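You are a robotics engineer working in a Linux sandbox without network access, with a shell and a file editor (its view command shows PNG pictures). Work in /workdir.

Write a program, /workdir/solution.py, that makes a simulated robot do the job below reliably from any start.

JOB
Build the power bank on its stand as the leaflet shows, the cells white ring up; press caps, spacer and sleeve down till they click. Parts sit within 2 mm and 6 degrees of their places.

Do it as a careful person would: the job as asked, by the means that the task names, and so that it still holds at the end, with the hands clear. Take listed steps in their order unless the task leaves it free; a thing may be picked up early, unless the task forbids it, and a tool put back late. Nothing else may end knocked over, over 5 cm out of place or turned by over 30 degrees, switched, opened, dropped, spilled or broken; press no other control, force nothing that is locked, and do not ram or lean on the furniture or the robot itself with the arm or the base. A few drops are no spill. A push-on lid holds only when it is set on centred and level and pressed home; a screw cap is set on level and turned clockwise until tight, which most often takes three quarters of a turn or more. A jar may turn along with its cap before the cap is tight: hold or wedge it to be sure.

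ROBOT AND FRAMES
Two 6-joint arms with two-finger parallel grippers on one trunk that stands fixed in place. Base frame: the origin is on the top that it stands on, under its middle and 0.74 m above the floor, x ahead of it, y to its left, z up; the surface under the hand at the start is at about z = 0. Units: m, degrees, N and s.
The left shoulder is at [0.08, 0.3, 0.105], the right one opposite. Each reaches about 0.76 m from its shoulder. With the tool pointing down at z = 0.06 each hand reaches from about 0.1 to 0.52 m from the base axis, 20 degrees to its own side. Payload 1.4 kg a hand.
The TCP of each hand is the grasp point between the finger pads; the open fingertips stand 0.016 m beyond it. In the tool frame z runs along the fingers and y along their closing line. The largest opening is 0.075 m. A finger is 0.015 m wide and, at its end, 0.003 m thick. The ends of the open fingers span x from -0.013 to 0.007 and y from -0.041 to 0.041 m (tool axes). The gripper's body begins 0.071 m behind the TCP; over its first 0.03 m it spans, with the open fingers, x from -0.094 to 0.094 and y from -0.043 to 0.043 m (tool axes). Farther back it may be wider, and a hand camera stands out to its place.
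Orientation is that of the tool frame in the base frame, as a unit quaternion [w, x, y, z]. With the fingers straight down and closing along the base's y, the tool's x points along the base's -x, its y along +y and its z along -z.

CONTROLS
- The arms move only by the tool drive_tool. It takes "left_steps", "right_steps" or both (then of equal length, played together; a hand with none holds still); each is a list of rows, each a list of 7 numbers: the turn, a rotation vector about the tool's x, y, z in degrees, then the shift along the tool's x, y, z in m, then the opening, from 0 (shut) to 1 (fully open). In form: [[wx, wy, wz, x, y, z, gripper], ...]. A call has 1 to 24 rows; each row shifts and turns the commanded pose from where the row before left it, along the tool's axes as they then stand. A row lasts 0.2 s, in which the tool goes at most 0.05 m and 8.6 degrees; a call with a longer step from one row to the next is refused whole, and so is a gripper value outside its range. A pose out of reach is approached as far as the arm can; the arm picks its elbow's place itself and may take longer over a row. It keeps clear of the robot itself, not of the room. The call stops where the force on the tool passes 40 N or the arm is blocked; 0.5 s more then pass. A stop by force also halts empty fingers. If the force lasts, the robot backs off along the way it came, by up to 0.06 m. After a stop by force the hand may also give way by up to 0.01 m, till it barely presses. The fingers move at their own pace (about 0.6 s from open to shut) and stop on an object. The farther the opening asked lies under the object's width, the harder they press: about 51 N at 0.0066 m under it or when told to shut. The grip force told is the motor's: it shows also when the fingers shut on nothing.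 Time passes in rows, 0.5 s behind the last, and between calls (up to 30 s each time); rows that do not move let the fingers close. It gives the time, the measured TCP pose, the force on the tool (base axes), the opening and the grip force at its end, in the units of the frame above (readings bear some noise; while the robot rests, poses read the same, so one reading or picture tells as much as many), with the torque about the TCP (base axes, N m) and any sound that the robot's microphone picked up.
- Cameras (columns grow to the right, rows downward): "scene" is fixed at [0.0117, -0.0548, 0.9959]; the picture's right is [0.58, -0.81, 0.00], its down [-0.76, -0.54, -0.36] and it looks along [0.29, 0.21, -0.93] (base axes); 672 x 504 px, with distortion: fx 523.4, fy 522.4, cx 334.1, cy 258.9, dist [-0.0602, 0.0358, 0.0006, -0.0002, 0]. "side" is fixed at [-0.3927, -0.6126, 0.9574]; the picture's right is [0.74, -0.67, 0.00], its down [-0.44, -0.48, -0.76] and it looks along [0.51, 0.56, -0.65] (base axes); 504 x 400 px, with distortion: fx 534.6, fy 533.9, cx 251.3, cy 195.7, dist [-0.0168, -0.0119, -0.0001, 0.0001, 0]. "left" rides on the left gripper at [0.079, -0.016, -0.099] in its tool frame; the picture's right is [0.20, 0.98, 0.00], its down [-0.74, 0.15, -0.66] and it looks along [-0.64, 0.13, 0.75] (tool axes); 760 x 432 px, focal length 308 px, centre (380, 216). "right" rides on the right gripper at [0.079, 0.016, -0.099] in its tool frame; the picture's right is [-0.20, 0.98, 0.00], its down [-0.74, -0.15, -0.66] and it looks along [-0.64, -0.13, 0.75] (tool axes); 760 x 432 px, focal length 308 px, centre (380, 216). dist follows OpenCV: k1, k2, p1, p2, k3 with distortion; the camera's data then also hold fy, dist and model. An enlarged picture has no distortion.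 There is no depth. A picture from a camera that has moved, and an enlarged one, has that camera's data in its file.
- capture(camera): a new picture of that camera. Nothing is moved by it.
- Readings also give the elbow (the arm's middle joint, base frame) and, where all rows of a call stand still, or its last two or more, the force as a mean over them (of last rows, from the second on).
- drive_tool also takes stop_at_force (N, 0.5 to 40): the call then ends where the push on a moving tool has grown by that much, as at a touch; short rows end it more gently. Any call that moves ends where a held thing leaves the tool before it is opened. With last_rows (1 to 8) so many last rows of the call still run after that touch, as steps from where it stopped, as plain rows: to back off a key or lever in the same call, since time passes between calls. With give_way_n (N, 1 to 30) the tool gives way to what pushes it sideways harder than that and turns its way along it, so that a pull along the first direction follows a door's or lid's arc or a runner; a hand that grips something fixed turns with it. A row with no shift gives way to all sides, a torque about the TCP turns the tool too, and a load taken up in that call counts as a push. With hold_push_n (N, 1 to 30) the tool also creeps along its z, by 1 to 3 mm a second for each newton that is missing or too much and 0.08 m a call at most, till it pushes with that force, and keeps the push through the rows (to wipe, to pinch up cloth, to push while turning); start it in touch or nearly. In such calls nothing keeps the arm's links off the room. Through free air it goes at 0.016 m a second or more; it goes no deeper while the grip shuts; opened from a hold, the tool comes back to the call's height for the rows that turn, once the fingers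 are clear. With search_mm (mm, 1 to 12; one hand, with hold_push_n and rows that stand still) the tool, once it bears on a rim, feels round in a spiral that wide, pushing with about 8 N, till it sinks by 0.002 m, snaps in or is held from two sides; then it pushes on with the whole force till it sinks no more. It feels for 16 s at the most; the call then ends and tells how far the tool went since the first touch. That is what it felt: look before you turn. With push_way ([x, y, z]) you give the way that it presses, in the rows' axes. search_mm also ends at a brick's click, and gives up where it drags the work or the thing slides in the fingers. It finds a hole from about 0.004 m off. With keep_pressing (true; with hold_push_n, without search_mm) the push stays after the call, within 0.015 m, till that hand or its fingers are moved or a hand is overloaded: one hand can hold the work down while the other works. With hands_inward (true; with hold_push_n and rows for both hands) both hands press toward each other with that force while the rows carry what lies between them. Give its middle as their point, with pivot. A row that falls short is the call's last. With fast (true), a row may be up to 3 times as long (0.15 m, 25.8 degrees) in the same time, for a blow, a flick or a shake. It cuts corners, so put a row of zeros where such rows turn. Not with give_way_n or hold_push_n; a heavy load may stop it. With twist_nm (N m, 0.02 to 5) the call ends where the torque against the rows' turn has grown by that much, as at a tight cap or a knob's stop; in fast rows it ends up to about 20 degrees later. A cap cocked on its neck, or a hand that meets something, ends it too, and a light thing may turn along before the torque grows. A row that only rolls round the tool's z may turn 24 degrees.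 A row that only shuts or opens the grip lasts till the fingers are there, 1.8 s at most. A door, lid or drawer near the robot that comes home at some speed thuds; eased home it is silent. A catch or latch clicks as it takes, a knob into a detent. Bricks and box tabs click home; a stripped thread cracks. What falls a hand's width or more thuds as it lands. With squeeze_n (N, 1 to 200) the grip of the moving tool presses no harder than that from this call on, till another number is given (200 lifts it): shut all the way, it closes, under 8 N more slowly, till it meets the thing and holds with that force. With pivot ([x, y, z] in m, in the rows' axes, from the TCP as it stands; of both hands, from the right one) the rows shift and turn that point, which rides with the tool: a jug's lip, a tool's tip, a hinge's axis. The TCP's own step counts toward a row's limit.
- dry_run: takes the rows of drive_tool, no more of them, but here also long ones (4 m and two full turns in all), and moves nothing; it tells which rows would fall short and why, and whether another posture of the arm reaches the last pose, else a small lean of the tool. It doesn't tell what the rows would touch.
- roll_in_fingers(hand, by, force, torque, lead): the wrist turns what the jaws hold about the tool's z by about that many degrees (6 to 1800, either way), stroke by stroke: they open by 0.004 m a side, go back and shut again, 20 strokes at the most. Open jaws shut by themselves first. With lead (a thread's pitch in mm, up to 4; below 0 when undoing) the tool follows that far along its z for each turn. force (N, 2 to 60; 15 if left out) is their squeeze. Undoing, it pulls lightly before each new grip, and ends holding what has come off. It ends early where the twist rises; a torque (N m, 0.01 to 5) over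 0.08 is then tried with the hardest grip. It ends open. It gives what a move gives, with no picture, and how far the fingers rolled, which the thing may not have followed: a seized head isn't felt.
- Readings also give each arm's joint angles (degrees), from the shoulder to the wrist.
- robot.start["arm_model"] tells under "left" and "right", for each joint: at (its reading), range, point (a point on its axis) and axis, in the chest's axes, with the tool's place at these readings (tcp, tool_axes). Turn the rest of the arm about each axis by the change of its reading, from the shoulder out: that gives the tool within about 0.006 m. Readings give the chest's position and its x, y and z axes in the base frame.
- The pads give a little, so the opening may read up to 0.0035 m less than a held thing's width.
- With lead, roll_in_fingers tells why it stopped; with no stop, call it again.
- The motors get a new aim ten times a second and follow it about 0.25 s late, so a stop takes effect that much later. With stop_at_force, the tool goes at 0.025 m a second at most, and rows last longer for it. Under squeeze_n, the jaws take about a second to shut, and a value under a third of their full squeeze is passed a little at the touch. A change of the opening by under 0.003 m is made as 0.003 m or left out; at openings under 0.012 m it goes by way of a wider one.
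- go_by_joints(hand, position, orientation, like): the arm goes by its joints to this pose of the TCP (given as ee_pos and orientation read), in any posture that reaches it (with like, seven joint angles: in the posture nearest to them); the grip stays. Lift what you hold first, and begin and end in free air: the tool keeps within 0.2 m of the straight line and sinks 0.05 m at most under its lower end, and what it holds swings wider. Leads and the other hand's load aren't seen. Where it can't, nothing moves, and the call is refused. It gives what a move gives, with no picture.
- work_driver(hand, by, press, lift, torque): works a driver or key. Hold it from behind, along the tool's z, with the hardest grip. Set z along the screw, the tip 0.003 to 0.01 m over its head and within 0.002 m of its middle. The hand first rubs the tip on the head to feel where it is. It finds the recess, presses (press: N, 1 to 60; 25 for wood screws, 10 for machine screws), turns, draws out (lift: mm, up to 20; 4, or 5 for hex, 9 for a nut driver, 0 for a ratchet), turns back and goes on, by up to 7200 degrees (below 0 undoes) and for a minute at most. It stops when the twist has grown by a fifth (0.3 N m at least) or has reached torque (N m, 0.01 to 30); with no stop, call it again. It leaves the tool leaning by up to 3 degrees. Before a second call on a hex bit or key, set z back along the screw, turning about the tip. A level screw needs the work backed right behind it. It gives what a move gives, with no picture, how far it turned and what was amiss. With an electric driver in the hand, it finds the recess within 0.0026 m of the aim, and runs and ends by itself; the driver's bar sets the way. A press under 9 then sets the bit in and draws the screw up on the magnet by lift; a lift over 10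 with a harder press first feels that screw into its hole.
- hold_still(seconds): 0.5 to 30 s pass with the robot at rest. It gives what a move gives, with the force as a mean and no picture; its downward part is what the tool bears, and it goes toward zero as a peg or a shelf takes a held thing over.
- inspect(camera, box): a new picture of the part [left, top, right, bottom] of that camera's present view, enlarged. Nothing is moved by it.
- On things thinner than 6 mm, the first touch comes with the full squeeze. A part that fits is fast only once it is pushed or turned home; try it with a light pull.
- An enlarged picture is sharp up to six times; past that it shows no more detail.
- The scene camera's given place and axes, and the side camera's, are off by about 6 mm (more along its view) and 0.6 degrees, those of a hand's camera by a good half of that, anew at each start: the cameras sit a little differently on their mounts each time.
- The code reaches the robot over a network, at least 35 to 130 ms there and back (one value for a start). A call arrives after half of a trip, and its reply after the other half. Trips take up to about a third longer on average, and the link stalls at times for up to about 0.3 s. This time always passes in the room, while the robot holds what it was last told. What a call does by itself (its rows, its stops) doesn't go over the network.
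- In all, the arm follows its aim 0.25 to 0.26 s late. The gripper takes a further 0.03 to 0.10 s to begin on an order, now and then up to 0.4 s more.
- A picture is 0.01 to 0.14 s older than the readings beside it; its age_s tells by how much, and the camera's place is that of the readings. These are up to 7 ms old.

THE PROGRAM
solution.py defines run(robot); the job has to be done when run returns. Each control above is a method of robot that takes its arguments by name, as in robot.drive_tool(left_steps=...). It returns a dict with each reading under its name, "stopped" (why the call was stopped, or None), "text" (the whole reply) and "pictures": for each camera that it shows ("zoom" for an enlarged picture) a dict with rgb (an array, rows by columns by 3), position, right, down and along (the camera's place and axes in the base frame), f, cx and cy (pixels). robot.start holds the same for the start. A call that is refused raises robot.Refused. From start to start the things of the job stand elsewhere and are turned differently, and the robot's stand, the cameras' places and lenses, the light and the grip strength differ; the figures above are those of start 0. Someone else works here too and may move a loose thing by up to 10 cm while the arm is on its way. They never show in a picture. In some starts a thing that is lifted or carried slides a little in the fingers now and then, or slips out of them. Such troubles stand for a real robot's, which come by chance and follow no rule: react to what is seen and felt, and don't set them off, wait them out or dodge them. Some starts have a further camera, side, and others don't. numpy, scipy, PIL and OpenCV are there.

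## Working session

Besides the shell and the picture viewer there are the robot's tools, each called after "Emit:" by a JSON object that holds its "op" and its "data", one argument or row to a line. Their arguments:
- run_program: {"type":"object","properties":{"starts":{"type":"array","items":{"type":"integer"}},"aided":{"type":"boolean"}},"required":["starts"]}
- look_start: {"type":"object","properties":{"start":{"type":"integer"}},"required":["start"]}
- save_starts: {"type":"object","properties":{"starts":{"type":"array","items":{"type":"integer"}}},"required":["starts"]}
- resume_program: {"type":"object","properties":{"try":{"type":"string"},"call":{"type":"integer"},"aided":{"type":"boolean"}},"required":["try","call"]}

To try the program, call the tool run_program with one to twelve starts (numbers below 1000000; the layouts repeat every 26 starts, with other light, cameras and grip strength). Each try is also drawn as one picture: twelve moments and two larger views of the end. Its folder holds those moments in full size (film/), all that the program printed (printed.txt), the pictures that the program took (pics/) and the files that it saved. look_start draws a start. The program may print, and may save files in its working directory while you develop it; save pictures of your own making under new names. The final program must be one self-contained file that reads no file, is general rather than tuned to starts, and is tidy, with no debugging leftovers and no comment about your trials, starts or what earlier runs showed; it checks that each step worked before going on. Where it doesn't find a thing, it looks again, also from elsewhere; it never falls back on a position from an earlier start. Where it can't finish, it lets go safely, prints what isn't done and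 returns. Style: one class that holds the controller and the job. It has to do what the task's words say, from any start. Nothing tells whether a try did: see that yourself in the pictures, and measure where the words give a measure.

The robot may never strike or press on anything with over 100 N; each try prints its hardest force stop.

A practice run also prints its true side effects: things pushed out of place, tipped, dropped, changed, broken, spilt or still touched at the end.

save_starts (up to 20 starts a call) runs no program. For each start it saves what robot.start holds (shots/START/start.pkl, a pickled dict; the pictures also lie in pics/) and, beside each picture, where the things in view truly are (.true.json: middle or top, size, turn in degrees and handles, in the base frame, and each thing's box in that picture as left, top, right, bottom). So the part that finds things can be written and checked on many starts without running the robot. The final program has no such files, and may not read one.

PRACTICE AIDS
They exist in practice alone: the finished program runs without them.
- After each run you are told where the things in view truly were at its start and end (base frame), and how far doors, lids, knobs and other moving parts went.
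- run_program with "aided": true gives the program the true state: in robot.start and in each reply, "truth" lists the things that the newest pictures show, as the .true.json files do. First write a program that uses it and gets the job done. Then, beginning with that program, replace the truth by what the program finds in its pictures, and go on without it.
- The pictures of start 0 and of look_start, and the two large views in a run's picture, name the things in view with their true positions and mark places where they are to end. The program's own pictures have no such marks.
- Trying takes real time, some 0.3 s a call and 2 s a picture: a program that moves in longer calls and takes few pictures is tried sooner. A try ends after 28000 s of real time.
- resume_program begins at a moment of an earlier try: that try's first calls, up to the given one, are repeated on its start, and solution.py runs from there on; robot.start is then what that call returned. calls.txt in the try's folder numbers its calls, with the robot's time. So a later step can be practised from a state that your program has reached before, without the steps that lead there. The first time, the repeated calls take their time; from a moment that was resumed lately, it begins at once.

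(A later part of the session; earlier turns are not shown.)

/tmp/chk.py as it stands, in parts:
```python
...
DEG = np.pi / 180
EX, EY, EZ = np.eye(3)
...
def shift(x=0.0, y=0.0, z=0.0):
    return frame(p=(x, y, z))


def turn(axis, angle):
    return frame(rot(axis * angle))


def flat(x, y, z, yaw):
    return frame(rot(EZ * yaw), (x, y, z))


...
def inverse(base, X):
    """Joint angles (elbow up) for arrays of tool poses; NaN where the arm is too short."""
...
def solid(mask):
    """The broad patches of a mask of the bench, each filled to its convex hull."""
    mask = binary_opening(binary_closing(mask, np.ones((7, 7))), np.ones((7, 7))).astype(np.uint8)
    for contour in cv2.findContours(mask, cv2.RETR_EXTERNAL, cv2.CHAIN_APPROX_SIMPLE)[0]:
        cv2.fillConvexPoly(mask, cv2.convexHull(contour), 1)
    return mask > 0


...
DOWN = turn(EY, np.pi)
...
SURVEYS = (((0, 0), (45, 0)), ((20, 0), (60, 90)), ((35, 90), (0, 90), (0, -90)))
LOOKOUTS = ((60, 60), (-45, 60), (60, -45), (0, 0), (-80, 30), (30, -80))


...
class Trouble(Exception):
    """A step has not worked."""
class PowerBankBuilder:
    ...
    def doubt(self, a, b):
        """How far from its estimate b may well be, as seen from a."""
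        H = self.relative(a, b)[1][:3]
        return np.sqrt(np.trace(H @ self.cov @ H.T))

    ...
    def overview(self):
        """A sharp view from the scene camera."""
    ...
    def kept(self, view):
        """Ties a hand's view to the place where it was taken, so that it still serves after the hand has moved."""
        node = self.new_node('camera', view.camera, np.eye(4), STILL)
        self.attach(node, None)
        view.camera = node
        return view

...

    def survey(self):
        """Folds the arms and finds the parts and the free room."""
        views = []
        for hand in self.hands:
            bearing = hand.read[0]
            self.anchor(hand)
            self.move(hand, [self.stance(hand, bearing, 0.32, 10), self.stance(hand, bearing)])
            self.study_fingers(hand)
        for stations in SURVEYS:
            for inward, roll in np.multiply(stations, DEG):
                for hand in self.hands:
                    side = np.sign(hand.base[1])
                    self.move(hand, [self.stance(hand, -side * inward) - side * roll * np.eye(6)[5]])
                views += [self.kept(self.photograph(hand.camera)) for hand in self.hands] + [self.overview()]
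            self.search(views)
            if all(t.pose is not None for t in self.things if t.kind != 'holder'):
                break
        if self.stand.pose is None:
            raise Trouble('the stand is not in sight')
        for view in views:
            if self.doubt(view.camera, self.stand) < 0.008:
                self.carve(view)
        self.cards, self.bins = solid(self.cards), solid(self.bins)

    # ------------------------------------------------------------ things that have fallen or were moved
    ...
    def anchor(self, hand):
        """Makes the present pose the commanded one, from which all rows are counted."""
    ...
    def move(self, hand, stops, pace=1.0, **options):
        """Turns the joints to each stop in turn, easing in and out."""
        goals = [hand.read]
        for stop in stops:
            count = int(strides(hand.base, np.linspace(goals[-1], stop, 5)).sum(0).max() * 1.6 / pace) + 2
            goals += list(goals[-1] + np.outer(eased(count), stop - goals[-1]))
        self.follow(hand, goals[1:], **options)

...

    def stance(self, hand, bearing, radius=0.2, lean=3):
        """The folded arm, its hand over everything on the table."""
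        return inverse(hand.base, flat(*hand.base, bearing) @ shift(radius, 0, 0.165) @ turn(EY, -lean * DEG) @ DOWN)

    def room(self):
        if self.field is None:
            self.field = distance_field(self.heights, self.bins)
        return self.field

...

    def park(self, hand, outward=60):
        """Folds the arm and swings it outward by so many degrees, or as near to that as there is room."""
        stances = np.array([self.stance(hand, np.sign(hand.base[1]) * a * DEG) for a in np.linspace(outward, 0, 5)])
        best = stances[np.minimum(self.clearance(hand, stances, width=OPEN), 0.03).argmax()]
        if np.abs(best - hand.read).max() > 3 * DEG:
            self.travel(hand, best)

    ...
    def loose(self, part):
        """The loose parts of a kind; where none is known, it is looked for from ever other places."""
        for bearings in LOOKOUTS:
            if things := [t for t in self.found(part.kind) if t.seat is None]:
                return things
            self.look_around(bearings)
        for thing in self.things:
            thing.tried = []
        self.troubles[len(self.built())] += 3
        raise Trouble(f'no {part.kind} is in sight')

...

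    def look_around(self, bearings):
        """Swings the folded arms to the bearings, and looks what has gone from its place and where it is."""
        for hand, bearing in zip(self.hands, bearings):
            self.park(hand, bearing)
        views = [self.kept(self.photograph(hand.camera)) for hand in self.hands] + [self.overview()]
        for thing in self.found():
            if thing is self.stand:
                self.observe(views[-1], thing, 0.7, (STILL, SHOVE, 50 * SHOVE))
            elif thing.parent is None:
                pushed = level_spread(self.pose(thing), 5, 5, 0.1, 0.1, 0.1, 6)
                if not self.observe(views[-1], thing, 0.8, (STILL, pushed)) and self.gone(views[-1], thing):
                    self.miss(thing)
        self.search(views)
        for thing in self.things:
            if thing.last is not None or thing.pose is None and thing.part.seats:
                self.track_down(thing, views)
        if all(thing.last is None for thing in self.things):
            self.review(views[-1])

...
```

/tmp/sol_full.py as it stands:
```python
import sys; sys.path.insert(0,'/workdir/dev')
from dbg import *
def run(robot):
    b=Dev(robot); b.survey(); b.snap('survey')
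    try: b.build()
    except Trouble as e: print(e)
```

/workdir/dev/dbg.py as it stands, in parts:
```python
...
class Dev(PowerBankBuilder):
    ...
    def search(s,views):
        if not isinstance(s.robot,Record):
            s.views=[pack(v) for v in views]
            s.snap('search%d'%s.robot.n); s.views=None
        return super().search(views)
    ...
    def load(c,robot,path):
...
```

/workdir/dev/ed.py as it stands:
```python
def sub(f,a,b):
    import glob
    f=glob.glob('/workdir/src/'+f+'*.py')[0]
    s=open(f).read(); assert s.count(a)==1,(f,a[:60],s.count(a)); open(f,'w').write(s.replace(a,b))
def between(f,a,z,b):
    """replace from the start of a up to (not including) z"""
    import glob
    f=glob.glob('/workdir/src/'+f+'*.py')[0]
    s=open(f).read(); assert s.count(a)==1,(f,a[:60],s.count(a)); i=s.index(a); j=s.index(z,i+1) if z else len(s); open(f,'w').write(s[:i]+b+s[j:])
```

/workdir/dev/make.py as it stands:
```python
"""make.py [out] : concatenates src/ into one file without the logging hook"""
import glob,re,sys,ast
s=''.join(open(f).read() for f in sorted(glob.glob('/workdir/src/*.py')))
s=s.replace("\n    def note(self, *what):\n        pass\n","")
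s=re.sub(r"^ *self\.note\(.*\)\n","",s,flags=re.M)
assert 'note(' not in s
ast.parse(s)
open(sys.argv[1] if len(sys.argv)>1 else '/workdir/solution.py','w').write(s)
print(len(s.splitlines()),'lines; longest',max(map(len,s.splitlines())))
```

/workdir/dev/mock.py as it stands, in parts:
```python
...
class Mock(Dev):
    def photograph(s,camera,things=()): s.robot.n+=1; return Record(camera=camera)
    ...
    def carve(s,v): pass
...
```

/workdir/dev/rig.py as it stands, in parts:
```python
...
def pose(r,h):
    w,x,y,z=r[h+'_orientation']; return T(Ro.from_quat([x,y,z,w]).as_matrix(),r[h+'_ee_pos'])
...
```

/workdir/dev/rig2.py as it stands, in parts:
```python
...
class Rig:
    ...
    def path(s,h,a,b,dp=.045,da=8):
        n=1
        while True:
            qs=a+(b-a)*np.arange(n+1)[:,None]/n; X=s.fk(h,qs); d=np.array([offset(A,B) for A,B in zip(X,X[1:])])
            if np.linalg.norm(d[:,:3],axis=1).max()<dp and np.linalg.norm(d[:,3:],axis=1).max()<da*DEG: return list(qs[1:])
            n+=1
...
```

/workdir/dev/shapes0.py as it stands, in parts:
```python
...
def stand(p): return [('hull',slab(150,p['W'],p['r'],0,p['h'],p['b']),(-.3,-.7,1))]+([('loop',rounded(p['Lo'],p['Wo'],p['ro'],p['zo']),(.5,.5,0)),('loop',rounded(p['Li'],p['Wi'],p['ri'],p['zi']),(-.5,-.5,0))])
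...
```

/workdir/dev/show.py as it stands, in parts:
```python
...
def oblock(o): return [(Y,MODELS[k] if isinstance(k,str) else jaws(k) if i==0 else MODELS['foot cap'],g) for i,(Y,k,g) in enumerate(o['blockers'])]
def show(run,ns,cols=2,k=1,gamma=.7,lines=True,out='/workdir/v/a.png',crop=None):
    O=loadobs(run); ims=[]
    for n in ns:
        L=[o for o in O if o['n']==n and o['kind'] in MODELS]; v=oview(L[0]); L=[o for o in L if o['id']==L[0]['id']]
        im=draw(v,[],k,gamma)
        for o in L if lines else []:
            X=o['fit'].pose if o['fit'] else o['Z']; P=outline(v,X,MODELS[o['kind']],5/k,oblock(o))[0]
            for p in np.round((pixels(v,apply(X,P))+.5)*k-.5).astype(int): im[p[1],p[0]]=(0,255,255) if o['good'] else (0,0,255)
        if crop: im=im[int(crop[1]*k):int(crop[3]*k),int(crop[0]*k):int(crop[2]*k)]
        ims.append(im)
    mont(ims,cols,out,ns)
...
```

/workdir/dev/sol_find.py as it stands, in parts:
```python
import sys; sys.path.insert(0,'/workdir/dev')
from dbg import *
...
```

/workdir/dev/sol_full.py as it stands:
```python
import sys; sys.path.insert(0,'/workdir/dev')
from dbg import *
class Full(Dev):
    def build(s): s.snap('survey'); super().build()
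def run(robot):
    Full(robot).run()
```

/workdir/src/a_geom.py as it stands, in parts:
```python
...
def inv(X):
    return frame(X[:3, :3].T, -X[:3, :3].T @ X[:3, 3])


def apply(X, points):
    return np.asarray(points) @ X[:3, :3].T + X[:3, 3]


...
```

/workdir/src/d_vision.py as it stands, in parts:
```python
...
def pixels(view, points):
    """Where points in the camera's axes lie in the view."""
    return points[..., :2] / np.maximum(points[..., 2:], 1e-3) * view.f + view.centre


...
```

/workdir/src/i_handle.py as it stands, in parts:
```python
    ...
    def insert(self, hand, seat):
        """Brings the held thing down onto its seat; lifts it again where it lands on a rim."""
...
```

```bash
cd /workdir; export OMP_NUM_THREADS=1; cat > /tmp/v1.py <<'E'
import sys; sys.path.insert(0,'/workdir/dev')
from dbg import *
s=Dev.load(None,sys.argv[1]); P=np.array([[.097,.426,.008]])
ims=[]
for k,v in enumerate(s.views):
    eye=s.pose(v.camera); p=apply(inv(eye),P); px=pixels(v,p)[0]; H,W=v.image.shape[:2]
    ok=p[0,2]>0 and 0<px[0]<W and 0<px[1]<H
    print(k,v.image.shape[:2],eye[:3,3].round(2),px.round(),ok)
    if ok:
        im=np.clip(v.image*.8,0,255).astype(np.uint8)[...,::-1].copy()
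        if H>1000:
            x,y=px.astype(int); im=im[max(y-108,0):y+108,max(x-190,0):x+190]; im=cv2.resize(im,(507,288))
        else:
            cv2.circle(im,tuple(px.astype(int)),40,(0,255,255),1); im=cv2.resize(im,(507,288))
        cv2.putText(im,str(k),(5,20),0,.7,(0,255,255),2); ims.append(im)
while len(ims)%3: ims.append(0*ims[0])
cv2.imwrite('/workdir/v/a.png',np.vstack([np.hstack(ims[i:i+3]) for i in range(0,len(ims),3)]))
E
python3 /tmp/v1.py runs/064_start201/state_search108.pkl
```

```text
0 (432, 760) [0.18 0.29 0.26] [ 727. -268.] False
1 (432, 760) [ 0.18 -0.28  0.26] [ 206323. -109135.] False
2 (1512, 2016) [-0.19 -0.51  0.83] [802. 961.] True
3 (432, 760) [0.13 0.21 0.26] [ 1110. -1007.] False
4 (432, 760) [ 0.13 -0.21  0.26] [837. 242.] False
5 (1512, 2016) [-0.19 -0.51  0.83] [802. 961.] True
6 (432, 760) [0.17 0.24 0.26] [ 856. -444.] False
7 (432, 760) [ 0.17 -0.25  0.26] [1667. -119.] False
8 (1512, 2016) [-0.19 -0.51  0.83] [802. 961.] True
9 (432, 760) [0.07 0.02 0.27] [636. 263.] True
10 (432, 760) [ 0.09 -0.03  0.26] [  99862. -125197.] False
11 (1512, 2016) [-0.19 -0.51  0.83] [802. 961.] True
12 (432, 760) [0.2  0.05 0.27] [579. 276.] True
13 (432, 760) [ 0.21 -0.06  0.26] [  11829. -165305.] False
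14 (1512, 2016) [-0.19 -0.51  0.83] [802. 961.] True
15 (432, 760) [0.32 0.17 0.27] [525. 263.] True
16 (432, 760) [ 0.32 -0.19  0.26] [-121627. -168926.] False
17 (1512, 2016) [-0.19 -0.51  0.83] [802. 961.] True
18 (432, 760) [0.28 0.42 0.27] [ -24. -185.] False
19 (432, 760) [ 0.27 -0.43  0.27] [567. 415.] True
20 (1512, 2016) [-0.19 -0.51  0.83] [802. 961.] True
```

View /workdir/v/a.png

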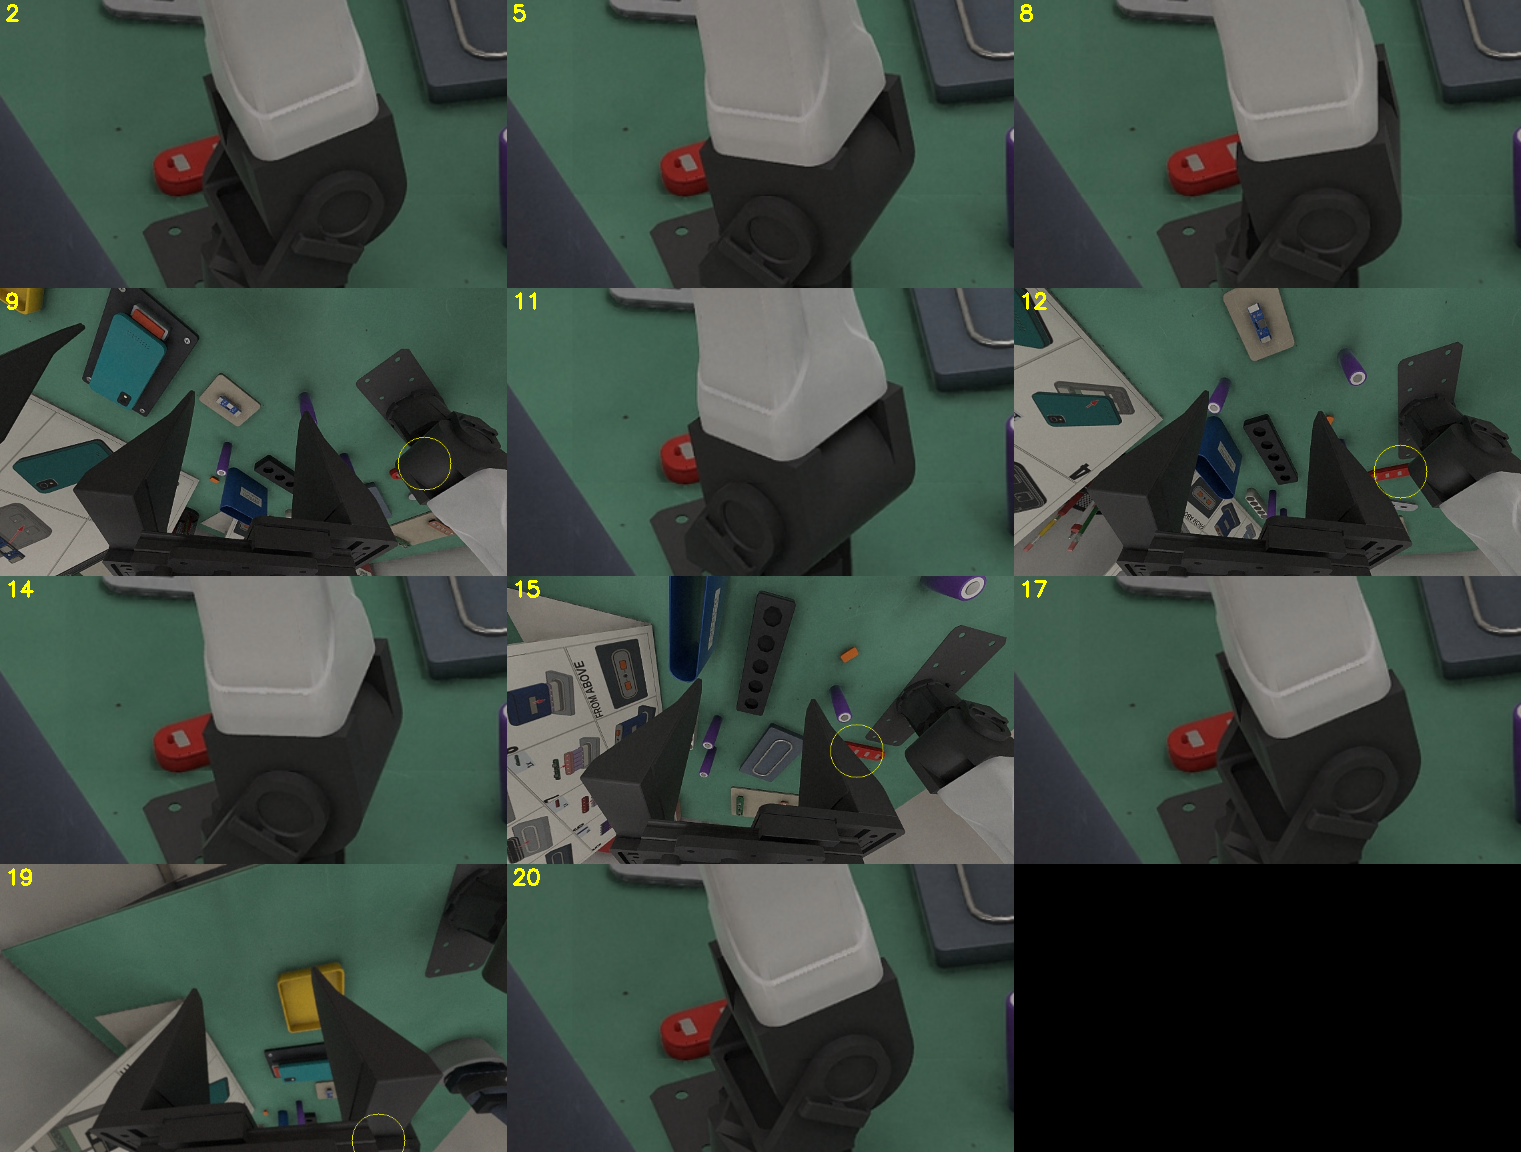

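View /workdir/runs/062_start200/film.png

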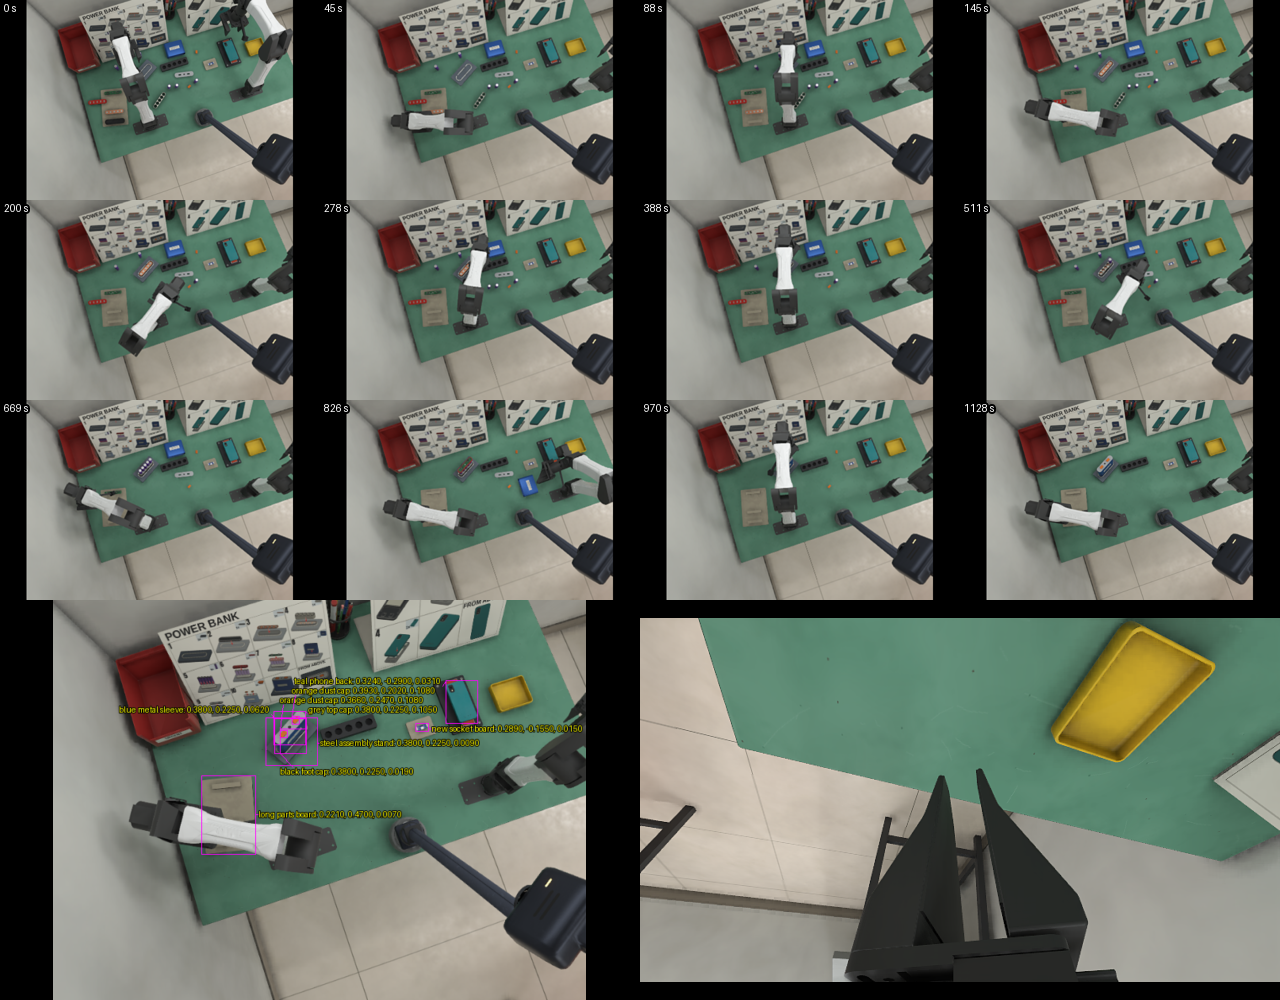

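View /workdir/runs/062_start207/film.png

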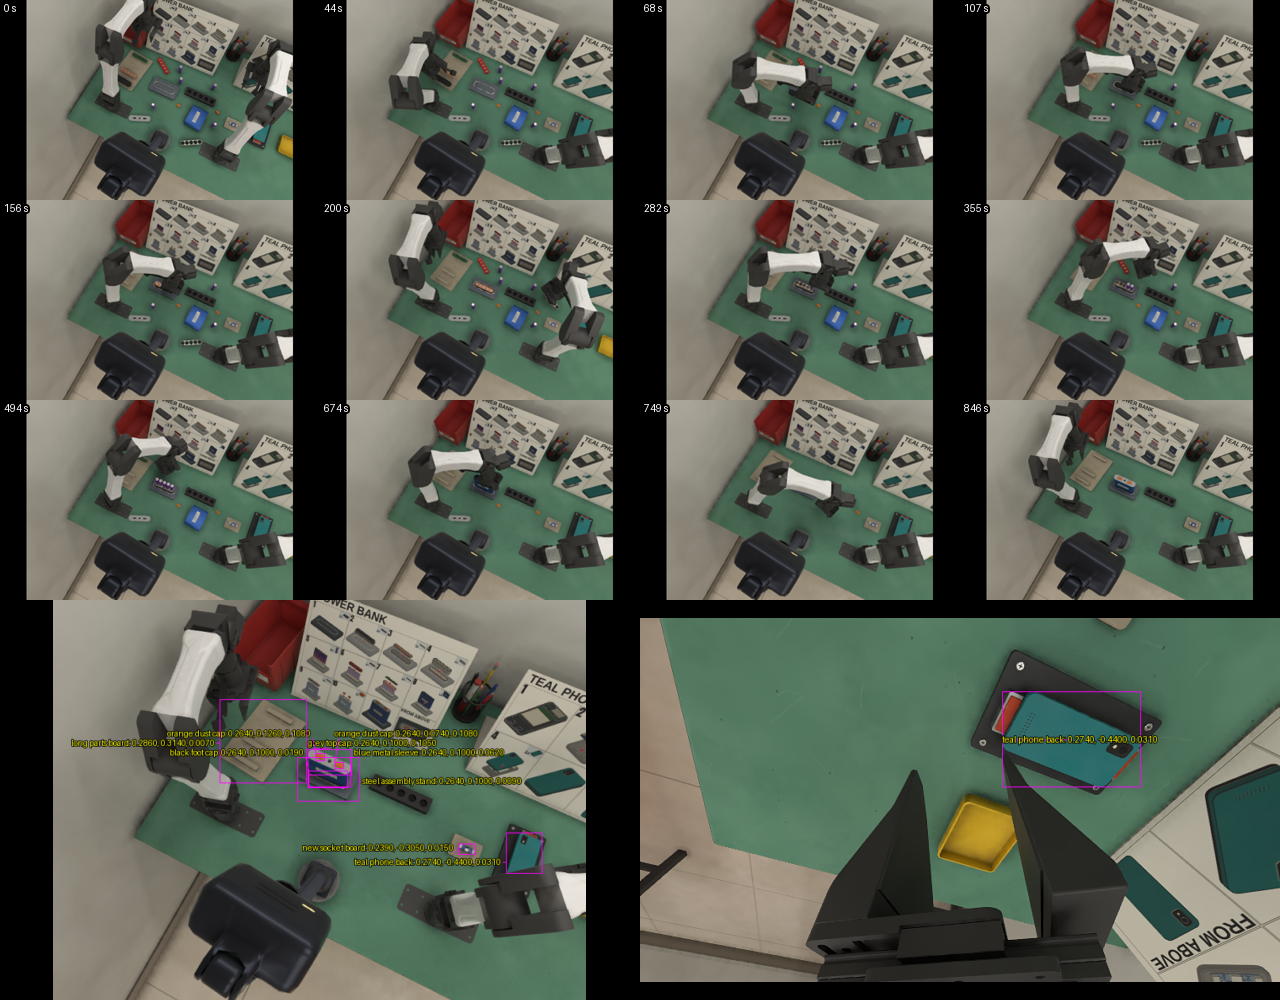

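```bash
cd /workdir; sed -n 594,632p src/g_class.py; sed -n 648,673p src/g_class.py; sed -n 707,766p src/g_class.py; grep -n "^LIMITS" src/*.py
```

```text
    def follow(self, hand, goals, scatter=2.0, **options):
        """Leads each joint through the goals, ahead of them by the angle that its friction takes. What is
        missed at the end corrects the tracked command and the friction, unless scatter is None (in touch)."""
        goals = np.array(goals)
        still = np.abs(goals - hand.read).max(0) < 0.06 * DEG
        aims, at, side, run, total = [], hand.read, np.zeros(6), np.zeros(6), 0
        for goal in goals:
            way = np.where(still | (np.abs(goal - at) < 1e-6), side, np.sign(goal - at))
            run, total = np.abs(goal - at) + run * (way == side), total + np.abs(goal - at).max()
            at, side = goal, way
            aims.append(np.clip(goal + hand.sag + hand.friction * side, *LIMITS))
        trail = np.array([hand.aim] + aims)
        try:
            self.send(hand, aims, **options)
            if scatter and strides(hand.base, [hand.read, goals[-1]]).max() > 0.8:
                hand.anchored = False
                raise Trouble(f'the {hand.name} arm is blocked')
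        except Trouble:
            if 'left the tool' not in self.reading['text']:
                self.send(hand, trail[max(np.abs(trail - hand.read).sum(1).argmin() - 1, 0)::-1])
            raise
        hand.lag_cov += np.diag([0.2 * DEG, 0.12 * DEG]) ** 2 * total
        if scatter and self.push(hand) < TOUCH:
            rates = np.c_[np.ones(6), side] * (run > 0.8 * DEG)[:, None]
            PH = np.einsum('jab,jb->ja', hand.lag_cov, rates)
            gain = PH / (np.sum(PH * rates, 1) + (scatter * SCATTER) ** 2)[:, None]
            change = gain * np.clip(goals[-1] - hand.read, -2 * DEG, 2 * DEG)[:, None]
            hand.lag_cov -= gain[:, :, None] * PH[:, None]
            hand.sag = np.clip(hand.sag + change[:, 0], -3.5 * DEG, 3.5 * DEG)
            hand.friction = np.clip(hand.friction + change[:, 1], 0.3 * FRICTION, 2 * FRICTION)

    def move(self, hand, stops, pace=1.0, **options):
        """Turns the joints to each stop in turn, easing in and out."""
        goals = [hand.read]
        for stop in stops:
            count = int(strides(hand.base, np.linspace(goals[-1], stop, 5)).sum(0).max() * 1.6 / pace) + 2
            goals += list(goals[-1] + np.outer(eased(count), stop - goals[-1]))
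        self.follow(hand, goals[1:], **options)

    def lower(self, hand, X, within, short=4 * MM):
        """Takes the tool straight down to the pose X, and mends its height with the shoulder. It may stop
        short by so much where it meets something."""
        self.glide(hand, X, 0.02)
        for _ in range(7):
            miss = offset(X, self.pose(hand))
            self.note('lowered', miss)
            high = self.pose(hand)[2, 3] - X[2, 3]
            if self.push(hand) > TOUCH:
                if high < short:
                    return
                self.send(hand, [hand.read + hand.sag])
                self.rise(hand, 0.02)
                raise Trouble(f'the {hand.name} fingers have landed on something')
            if abs(miss[0]) > 3.5 * MM or abs(miss[1]) > 2.5 * MM:
                self.glide(hand, frame(p=0.008 * upward(X)) @ X)
                self.glide(hand, X, 0.01)
            elif abs(high) > within:
                self.approach(hand, hand.read + SHOULDER_ONLY * high / self.reach(hand))
            else:
                return

    def reach(self, hand):
        """The shoulder's lever."""
        return np.linalg.norm(self.pose(hand)[:2, 3] - hand.base[:2]) - SHOULDER[0]

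    def clearance(self, hand, q, near=(), width=None):
        """The room that the arm has to spare in each posture. The fingers may touch the near things. With
        a width, it is that of the empty hand, so wide open, when the other arm is out of the way."""
        q, carried = np.nan_to_num(q), hand_balls(hand, width or max(hand.opening, self.width(hand)))
        if hand.held and not width:
            carried = np.vstack([carried, load_balls(hand.held.pose, hand.held.shape)])
        centres, radii, spare = arm_balls(hand.base, q + hand.error.sum(0), carried)
        gaps = np.minimum(room_distance(self.room(), centres) + 0.005, centres[..., 2] + 0.01 * (radii < 0.004))
        for X, radius, height in FIXTURES:
            own = (np.arange(len(radii)) >= len(carried)) & np.allclose(X[:3, 3], hand.base)
            apart = prism_distance(X, (radius, radius, height), radius, centres)
            gaps = np.minimum(gaps, apart - np.minimum(radii, 0.015) + own)
        for thing in self.found() + self.ribs:
            if all(thing is not h.held for h in self.hands):
                exempt = (radii < 0.015) * any(thing is t for t in near)
                topples = thing.kind == 'cell' and thing.parent is None and abs(thing.pose[2, 2]) > 0.7
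                gaps = np.minimum(gaps, self.distance(thing, centres) + exempt - 3 * MM * topples)
        if not width:
            mate = self.mate(hand)
            for centre, radius, _ in zip(*arm_balls(mate.base, mate.read + mate.error.sum(0), ROUGH_HAND)):
                gaps = np.minimum(gaps, np.linalg.norm(centres - centre, axis=-1) - radius - 0.02)
        return np.minimum((gaps - radii - spare).min(-1), body_room(hand, q + hand.sag) - self.caution)

    def mate(self, hand):
        return self.hands[hand is self.hands[0]]

    def route(self, hand, goal):
        """Stops on a clear way to the goal: lifted and drawn in as far as the things on the way demand."""
        def lifted(q):
            X = forward(hand.base, q + hand.error.sum(0))
            inward = unit((hand.base - X[:3, 3]) * [1, 1, 0])
            room = max(np.linalg.norm(X[:2, 3] - hand.base[:2]) - 0.2, -0.1)
            stops = [self.posture(hand, frame(p=EZ * up + inward * min(back, room)) @ X)
                     for up in (0.03, 0.06, 0.1, 0.15, 0.2) for back in (0, 0.06, 0.14, 0.3) if back < 2 * up]
            return [q] + [stop for stop in stops if abs(stop[0] - q[0]) < 50 * DEG]

        ends = np.array([hand.read, goal])
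        poses, slim = forward(hand.base, ends), np.minimum(self.clearance(hand, ends), 0.02)

        def spare(a, b):
            q = np.linspace(a, b, int(np.abs(b - a).max() / (4 * DEG)) + 3)
            away = np.linalg.norm((forward(hand.base, q)[:, None] - poses) * [0.05, 0.05, 0.05, 1], axis=(2, 3))
            wanted = np.minimum(slim - 0.003 + 0.12 * away, 0.022).min(1)
            return min((self.clearance(hand, q) - wanted).min(), 0)

        def length(a, b):
            return np.abs((b - a) * [2, 3, 2, 1, 1, 0.7]).max() + 0.1 * (a is not b)

        starts, finishes = ([(q, spare(end, q) if k else 0) for k, q in enumerate(lifted(end))] for end in ends)
        ways = sorted(itertools.product(starts, finishes), key=lambda w: (
            length(starts[0][0], w[0][0]) + length(w[0][0], w[1][0]) + length(w[1][0], finishes[0][0])))
        best, stops = -np.inf, None
        for (a, room_a), (b, room_b) in ways:
            if min(room_a, room_b) > best and (room := min(room_a, room_b, spare(a, b))) > best:
                best, stops = room, [a, b, goal]
            if best == 0:
                break
        self.note('route', hand, best, stops)
        return [q for q, before in zip(stops, [hand.read] + stops) if np.abs(q - before).max() > 1e-9], best

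src/b_arm.py:11:LIMITS = np.array([[-145, -86, -84, -87, -86, -116], [145, 115, 82, 87, 86, 116]]) * DEG
```

```bash
cd /workdir; cp -r src /tmp/src_062; cat > /tmp/e2.py <<'E'
import sys; sys.path.insert(0,'/workdir/dev')
from ed import *
sub('f',"""LOOKOUTS = ((60, 60), (-45, 60), (60, -45), (0, 0), (-80, 30), (30, -80))
""","""# How far the left and the right arm swing outward, and how the wrists are rolled to see what is beside the bases.
LOOKOUTS = ((60, 60, 0), (50, 50, -90), (-45, 60, 0), (60, -45, 0), (0, 0, 0), (80, 80, 90), (-80, 30, 0), (30, -80, 0))
""")
sub('g',"""                    side = np.sign(hand.base[1])
                    self.move(hand, [self.stance(hand, -side * inward) - side * roll * np.eye(6)[5]])
                views += [self.kept(self.photograph(hand.camera)) for hand in self.hands] + [self.overview()]
            self.search(views)
            if all(t.pose is not None for t in self.things if t.kind != 'holder'):
                break
        if self.stand.pose is None:
            raise Trouble('the stand is not in sight')
        for view in views:
            if self.doubt(view.camera, self.stand) < 0.008:
                self.carve(view)
        self.cards, self.bins = solid(self.cards), solid(self.bins)
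""","""                    self.move(hand, [self.stance(hand, -inward, roll)])
                views += self.all_views()
            self.search(views)
            if self.all_found():
                break
        if self.stand.pose is None:
            raise Trouble('the stand is not in sight')
        self.chart(views)
        for lookout in LOOKOUTS[:4]:
            if not self.all_found():
                self.search(views := self.views_from(*lookout))
                self.chart(views)
""")
sub('g',"""    def survey(self):
        \"\"\"Folds the arms and finds the parts and the free room.\"\"\"
""","""    def chart(self, views):
        \"\"\"Adds the views whose places are well known to the map of the room.\"\"\"
        for view in views:
            if self.doubt(view.camera, self.stand) < 0.008:
                self.carve(view)
        self.cards, self.bins = solid(self.cards), solid(self.bins)

    def all_views(self):
        return [self.kept(self.photograph(hand.camera)) for hand in self.hands] + [self.overview()]

    def views_from(self, left, right, roll):
        \"\"\"What all cameras see with the folded arms swung outward and their wrists rolled by so many degrees.\"\"\"
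        for hand, outward in zip(self.hands, (left, right)):
            self.park(hand, outward, roll)
        return self.all_views()

    def all_found(self):
        return all(thing.pose is not None for thing in self.things if thing.kind != 'holder')

    def survey(self):
        \"\"\"Folds the arms and finds the parts and the free room; swings them outward only once that is known.\"\"\"
""")
sub('g',"""            bearing = hand.read[0]
            self.anchor(hand)
            self.move(hand, [self.stance(hand, bearing, 0.32, 10), self.stance(hand, bearing)])
""","""            outward = hand.read[0] * np.sign(hand.base[1])
            self.anchor(hand)
            self.move(hand, [self.stance(hand, outward, 0, 0.32, 10), self.stance(hand, outward)])
""")
sub('g',"""    def stance(self, hand, bearing, radius=0.2, lean=3):
        \"\"\"The folded arm, its hand over everything on the table.\"\"\"
        return inverse(hand.base, flat(*hand.base, bearing) @ shift(radius, 0, 0.165) @ turn(EY, -lean * DEG) @ DOWN)
""","""    def stance(self, hand, outward, roll=0, radius=0.2, lean=3):
        \"\"\"The folded arm, its hand over everything on the table, swung outward and with its wrist rolled.\"\"\"
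        side = np.sign(hand.base[1])
        X = flat(*hand.base, side * outward) @ shift(radius, 0, 0.165) @ turn(EY, -lean * DEG) @ DOWN
        return inverse(hand.base, X) - side * roll * np.eye(6)[5]
""")
sub('g',"""    def park(self, hand, outward=60):""","""    def park(self, hand, outward=60, roll=0):""")
sub('g',"""[self.stance(hand, np.sign(hand.base[1]) * a * DEG) for a in np.linspace(outward, 0, 5)]""","""[self.stance(hand, a * DEG, roll * DEG) for a in np.linspace(outward, 0, 5)]""")
sub('i',"""    def look_around(self, bearings):
        \"\"\"Swings the folded arms to the bearings, and looks what has gone from its place and where it is.\"\"\"
        for hand, bearing in zip(self.hands, bearings):
            self.park(hand, bearing)
        views = [self.kept(self.photograph(hand.camera)) for hand in self.hands] + [self.overview()]
""","""    def look_around(self, lookout):
        \"\"\"Looks what has gone from its place, and where it is.\"\"\"
        views = self.views_from(*lookout)
""")
sub('i',"""        for bearings in LOOKOUTS:""","""        for lookout in LOOKOUTS:""")
sub('i',"""            self.look_around(bearings)""","""            self.look_around(lookout)""")
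E
python3 /tmp/e2.py; grep -n "stance(" src/*.py dev/dbg.py dev/mock.py dev/mall.py; cat dev/mall.py | head -30; python3 dev/make.py /tmp/chk.py
```

```text
src/e_room.py:57:def room_distance(field, points):
src/e_room.py:62:def prism_distance(X, high, radius, points):
src/e_room.py:89:def mount_distance(points):
src/e_room.py:104:    return (np.minimum(gap, mount_distance(p)) - balls[:, 3]).min(-1)
src/g_class.py:117:    def distance(self, thing, points):
src/g_class.py:118:        return prism_distance(self.pose(thing), thing.shape.high, thing.shape.rounding, points)
src/g_class.py:128:        if self.distance(self.stand, under + MM * EZ) < 0:
src/g_class.py:277:        return (any(self.distance(t, middle) < 0.012 for t in self.found())
src/g_class.py:278:                or any(prism_distance(Y, (r, r, height), r, middle) < 0.003 for Y, r, height in FIXTURES))
src/g_class.py:320:            under = self.distance(thing, FEET + EZ * apply(self.pose(thing), thing.shape.middle)[2]) < 0.012
src/g_class.py:349:            self.move(hand, [self.stance(hand, outward, 0, 0.32, 10), self.stance(hand, outward)])
src/g_class.py:354:                    self.move(hand, [self.stance(hand, -inward, roll)])
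src/g_class.py:411:            screened = np.any([self.distance(t, lines) < 0.008 for t in self.found() if t is not thing], (0, 1))
src/g_class.py:435:        if room_distance(self.room(), apply(X, thing.shape.middle)[None] + 0.02 * EZ) < -0.005:
src/g_class.py:438:        gaps = [self.distance(other, points).min() for other in self.others(thing)]
src/g_class.py:501:            if fresh and room_distance(self.room(), middle[None] + 0.04 * EZ) > 0:
src/g_class.py:514:                nearby = other.kind in ('stand', 'holder') or self.distance(other, apply(X, shape.middle)) < 0.08
src/g_class.py:717:    def stance(self, hand, outward, roll=0, radius=0.2, lean=3):
src/g_class.py:735:        gaps = np.minimum(room_distance(self.room(), centres) + 0.005, centres[..., 2] + 0.01 * (radii < 0.004))
src/g_class.py:738:            apart = prism_distance(X, (radius, radius, height), radius, centres)
src/g_class.py:744:                gaps = np.minimum(gaps, self.distance(thing, centres) + exempt - 3 * MM * topples)
src/g_class.py:799:        stances = np.array([self.stance(hand, a * DEG, roll * DEG) for a in np.linspace(outward, 0, 5)])
src/h_plan.py:58:        room = np.minimum(room_distance(self.room(), outline), room_distance(bare[..., None], outline))
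src/h_plan.py:59:        room = np.minimum(room, mount_distance(outline) - 0.025)
src/h_plan.py:62:            room = np.minimum(room, self.distance(other, outline) - margin)
src/h_plan.py:83:            return -np.min([self.distance(other, tips) for other in self.others(thing)], (0, 1))
src/h_plan.py:125:        fumbles = sum(self.distance(thing, X[:3, 3]) < 0.025 for _, X in self.failures)
src/i_handle.py:65:        least = 0.45 if any(self.distance(thing, place) < 0 for place in thing.tried) else 0.6
src/i_handle.py:541:        if any(self.distance(thing, top) < 0.005 for thing in self.found() if thing.seat is None):
dev/dbg.py:44:        else: LOG(n,what,*[x.kind if hasattr(x,'kind') else f2(x/U) if np.shape(x)==(6,) else f2(x*1e3,0) if np.shape(x)==(3,) else '%.2f'%(x*1e3) if isinstance(x,float) else x for x in a])
dev/dbg.py:56:        if not isinstance(s.robot,Record):
from mock import *
import collections
seen={}
for p in sorted(glob.glob('runs/0[45]*/state_survey.pkl')): seen[int(p.split('start')[1].split('/')[0])%26]=p
for k in sorted(seen)[int(sys.argv[1])::2]:
    b=mock(seen[k]); N=collections.Counter(); note=b.note; C=[]
    def n(w,*a):
        N[w]+=1; note(w,*a)
        if w=='plan' and a[0].effort>10: C.append('%s %.0f'%(a[0].thing.kind,a[0].effort))
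    b.note=n
    try: b.build()
    except Exception as e: print(k,repr(e)[:80])
    print(k,seen[k].split('/')[1],b.robot.n,{w:N[w] for w in('plan','WAYOUT','TROUBLE','meeting') if N[w]},C,flush=True)
2683 lines; longest 120
```

```bash
cd /workdir; cp dev/sol_full.py solution.py
```

```text
(no output)
```

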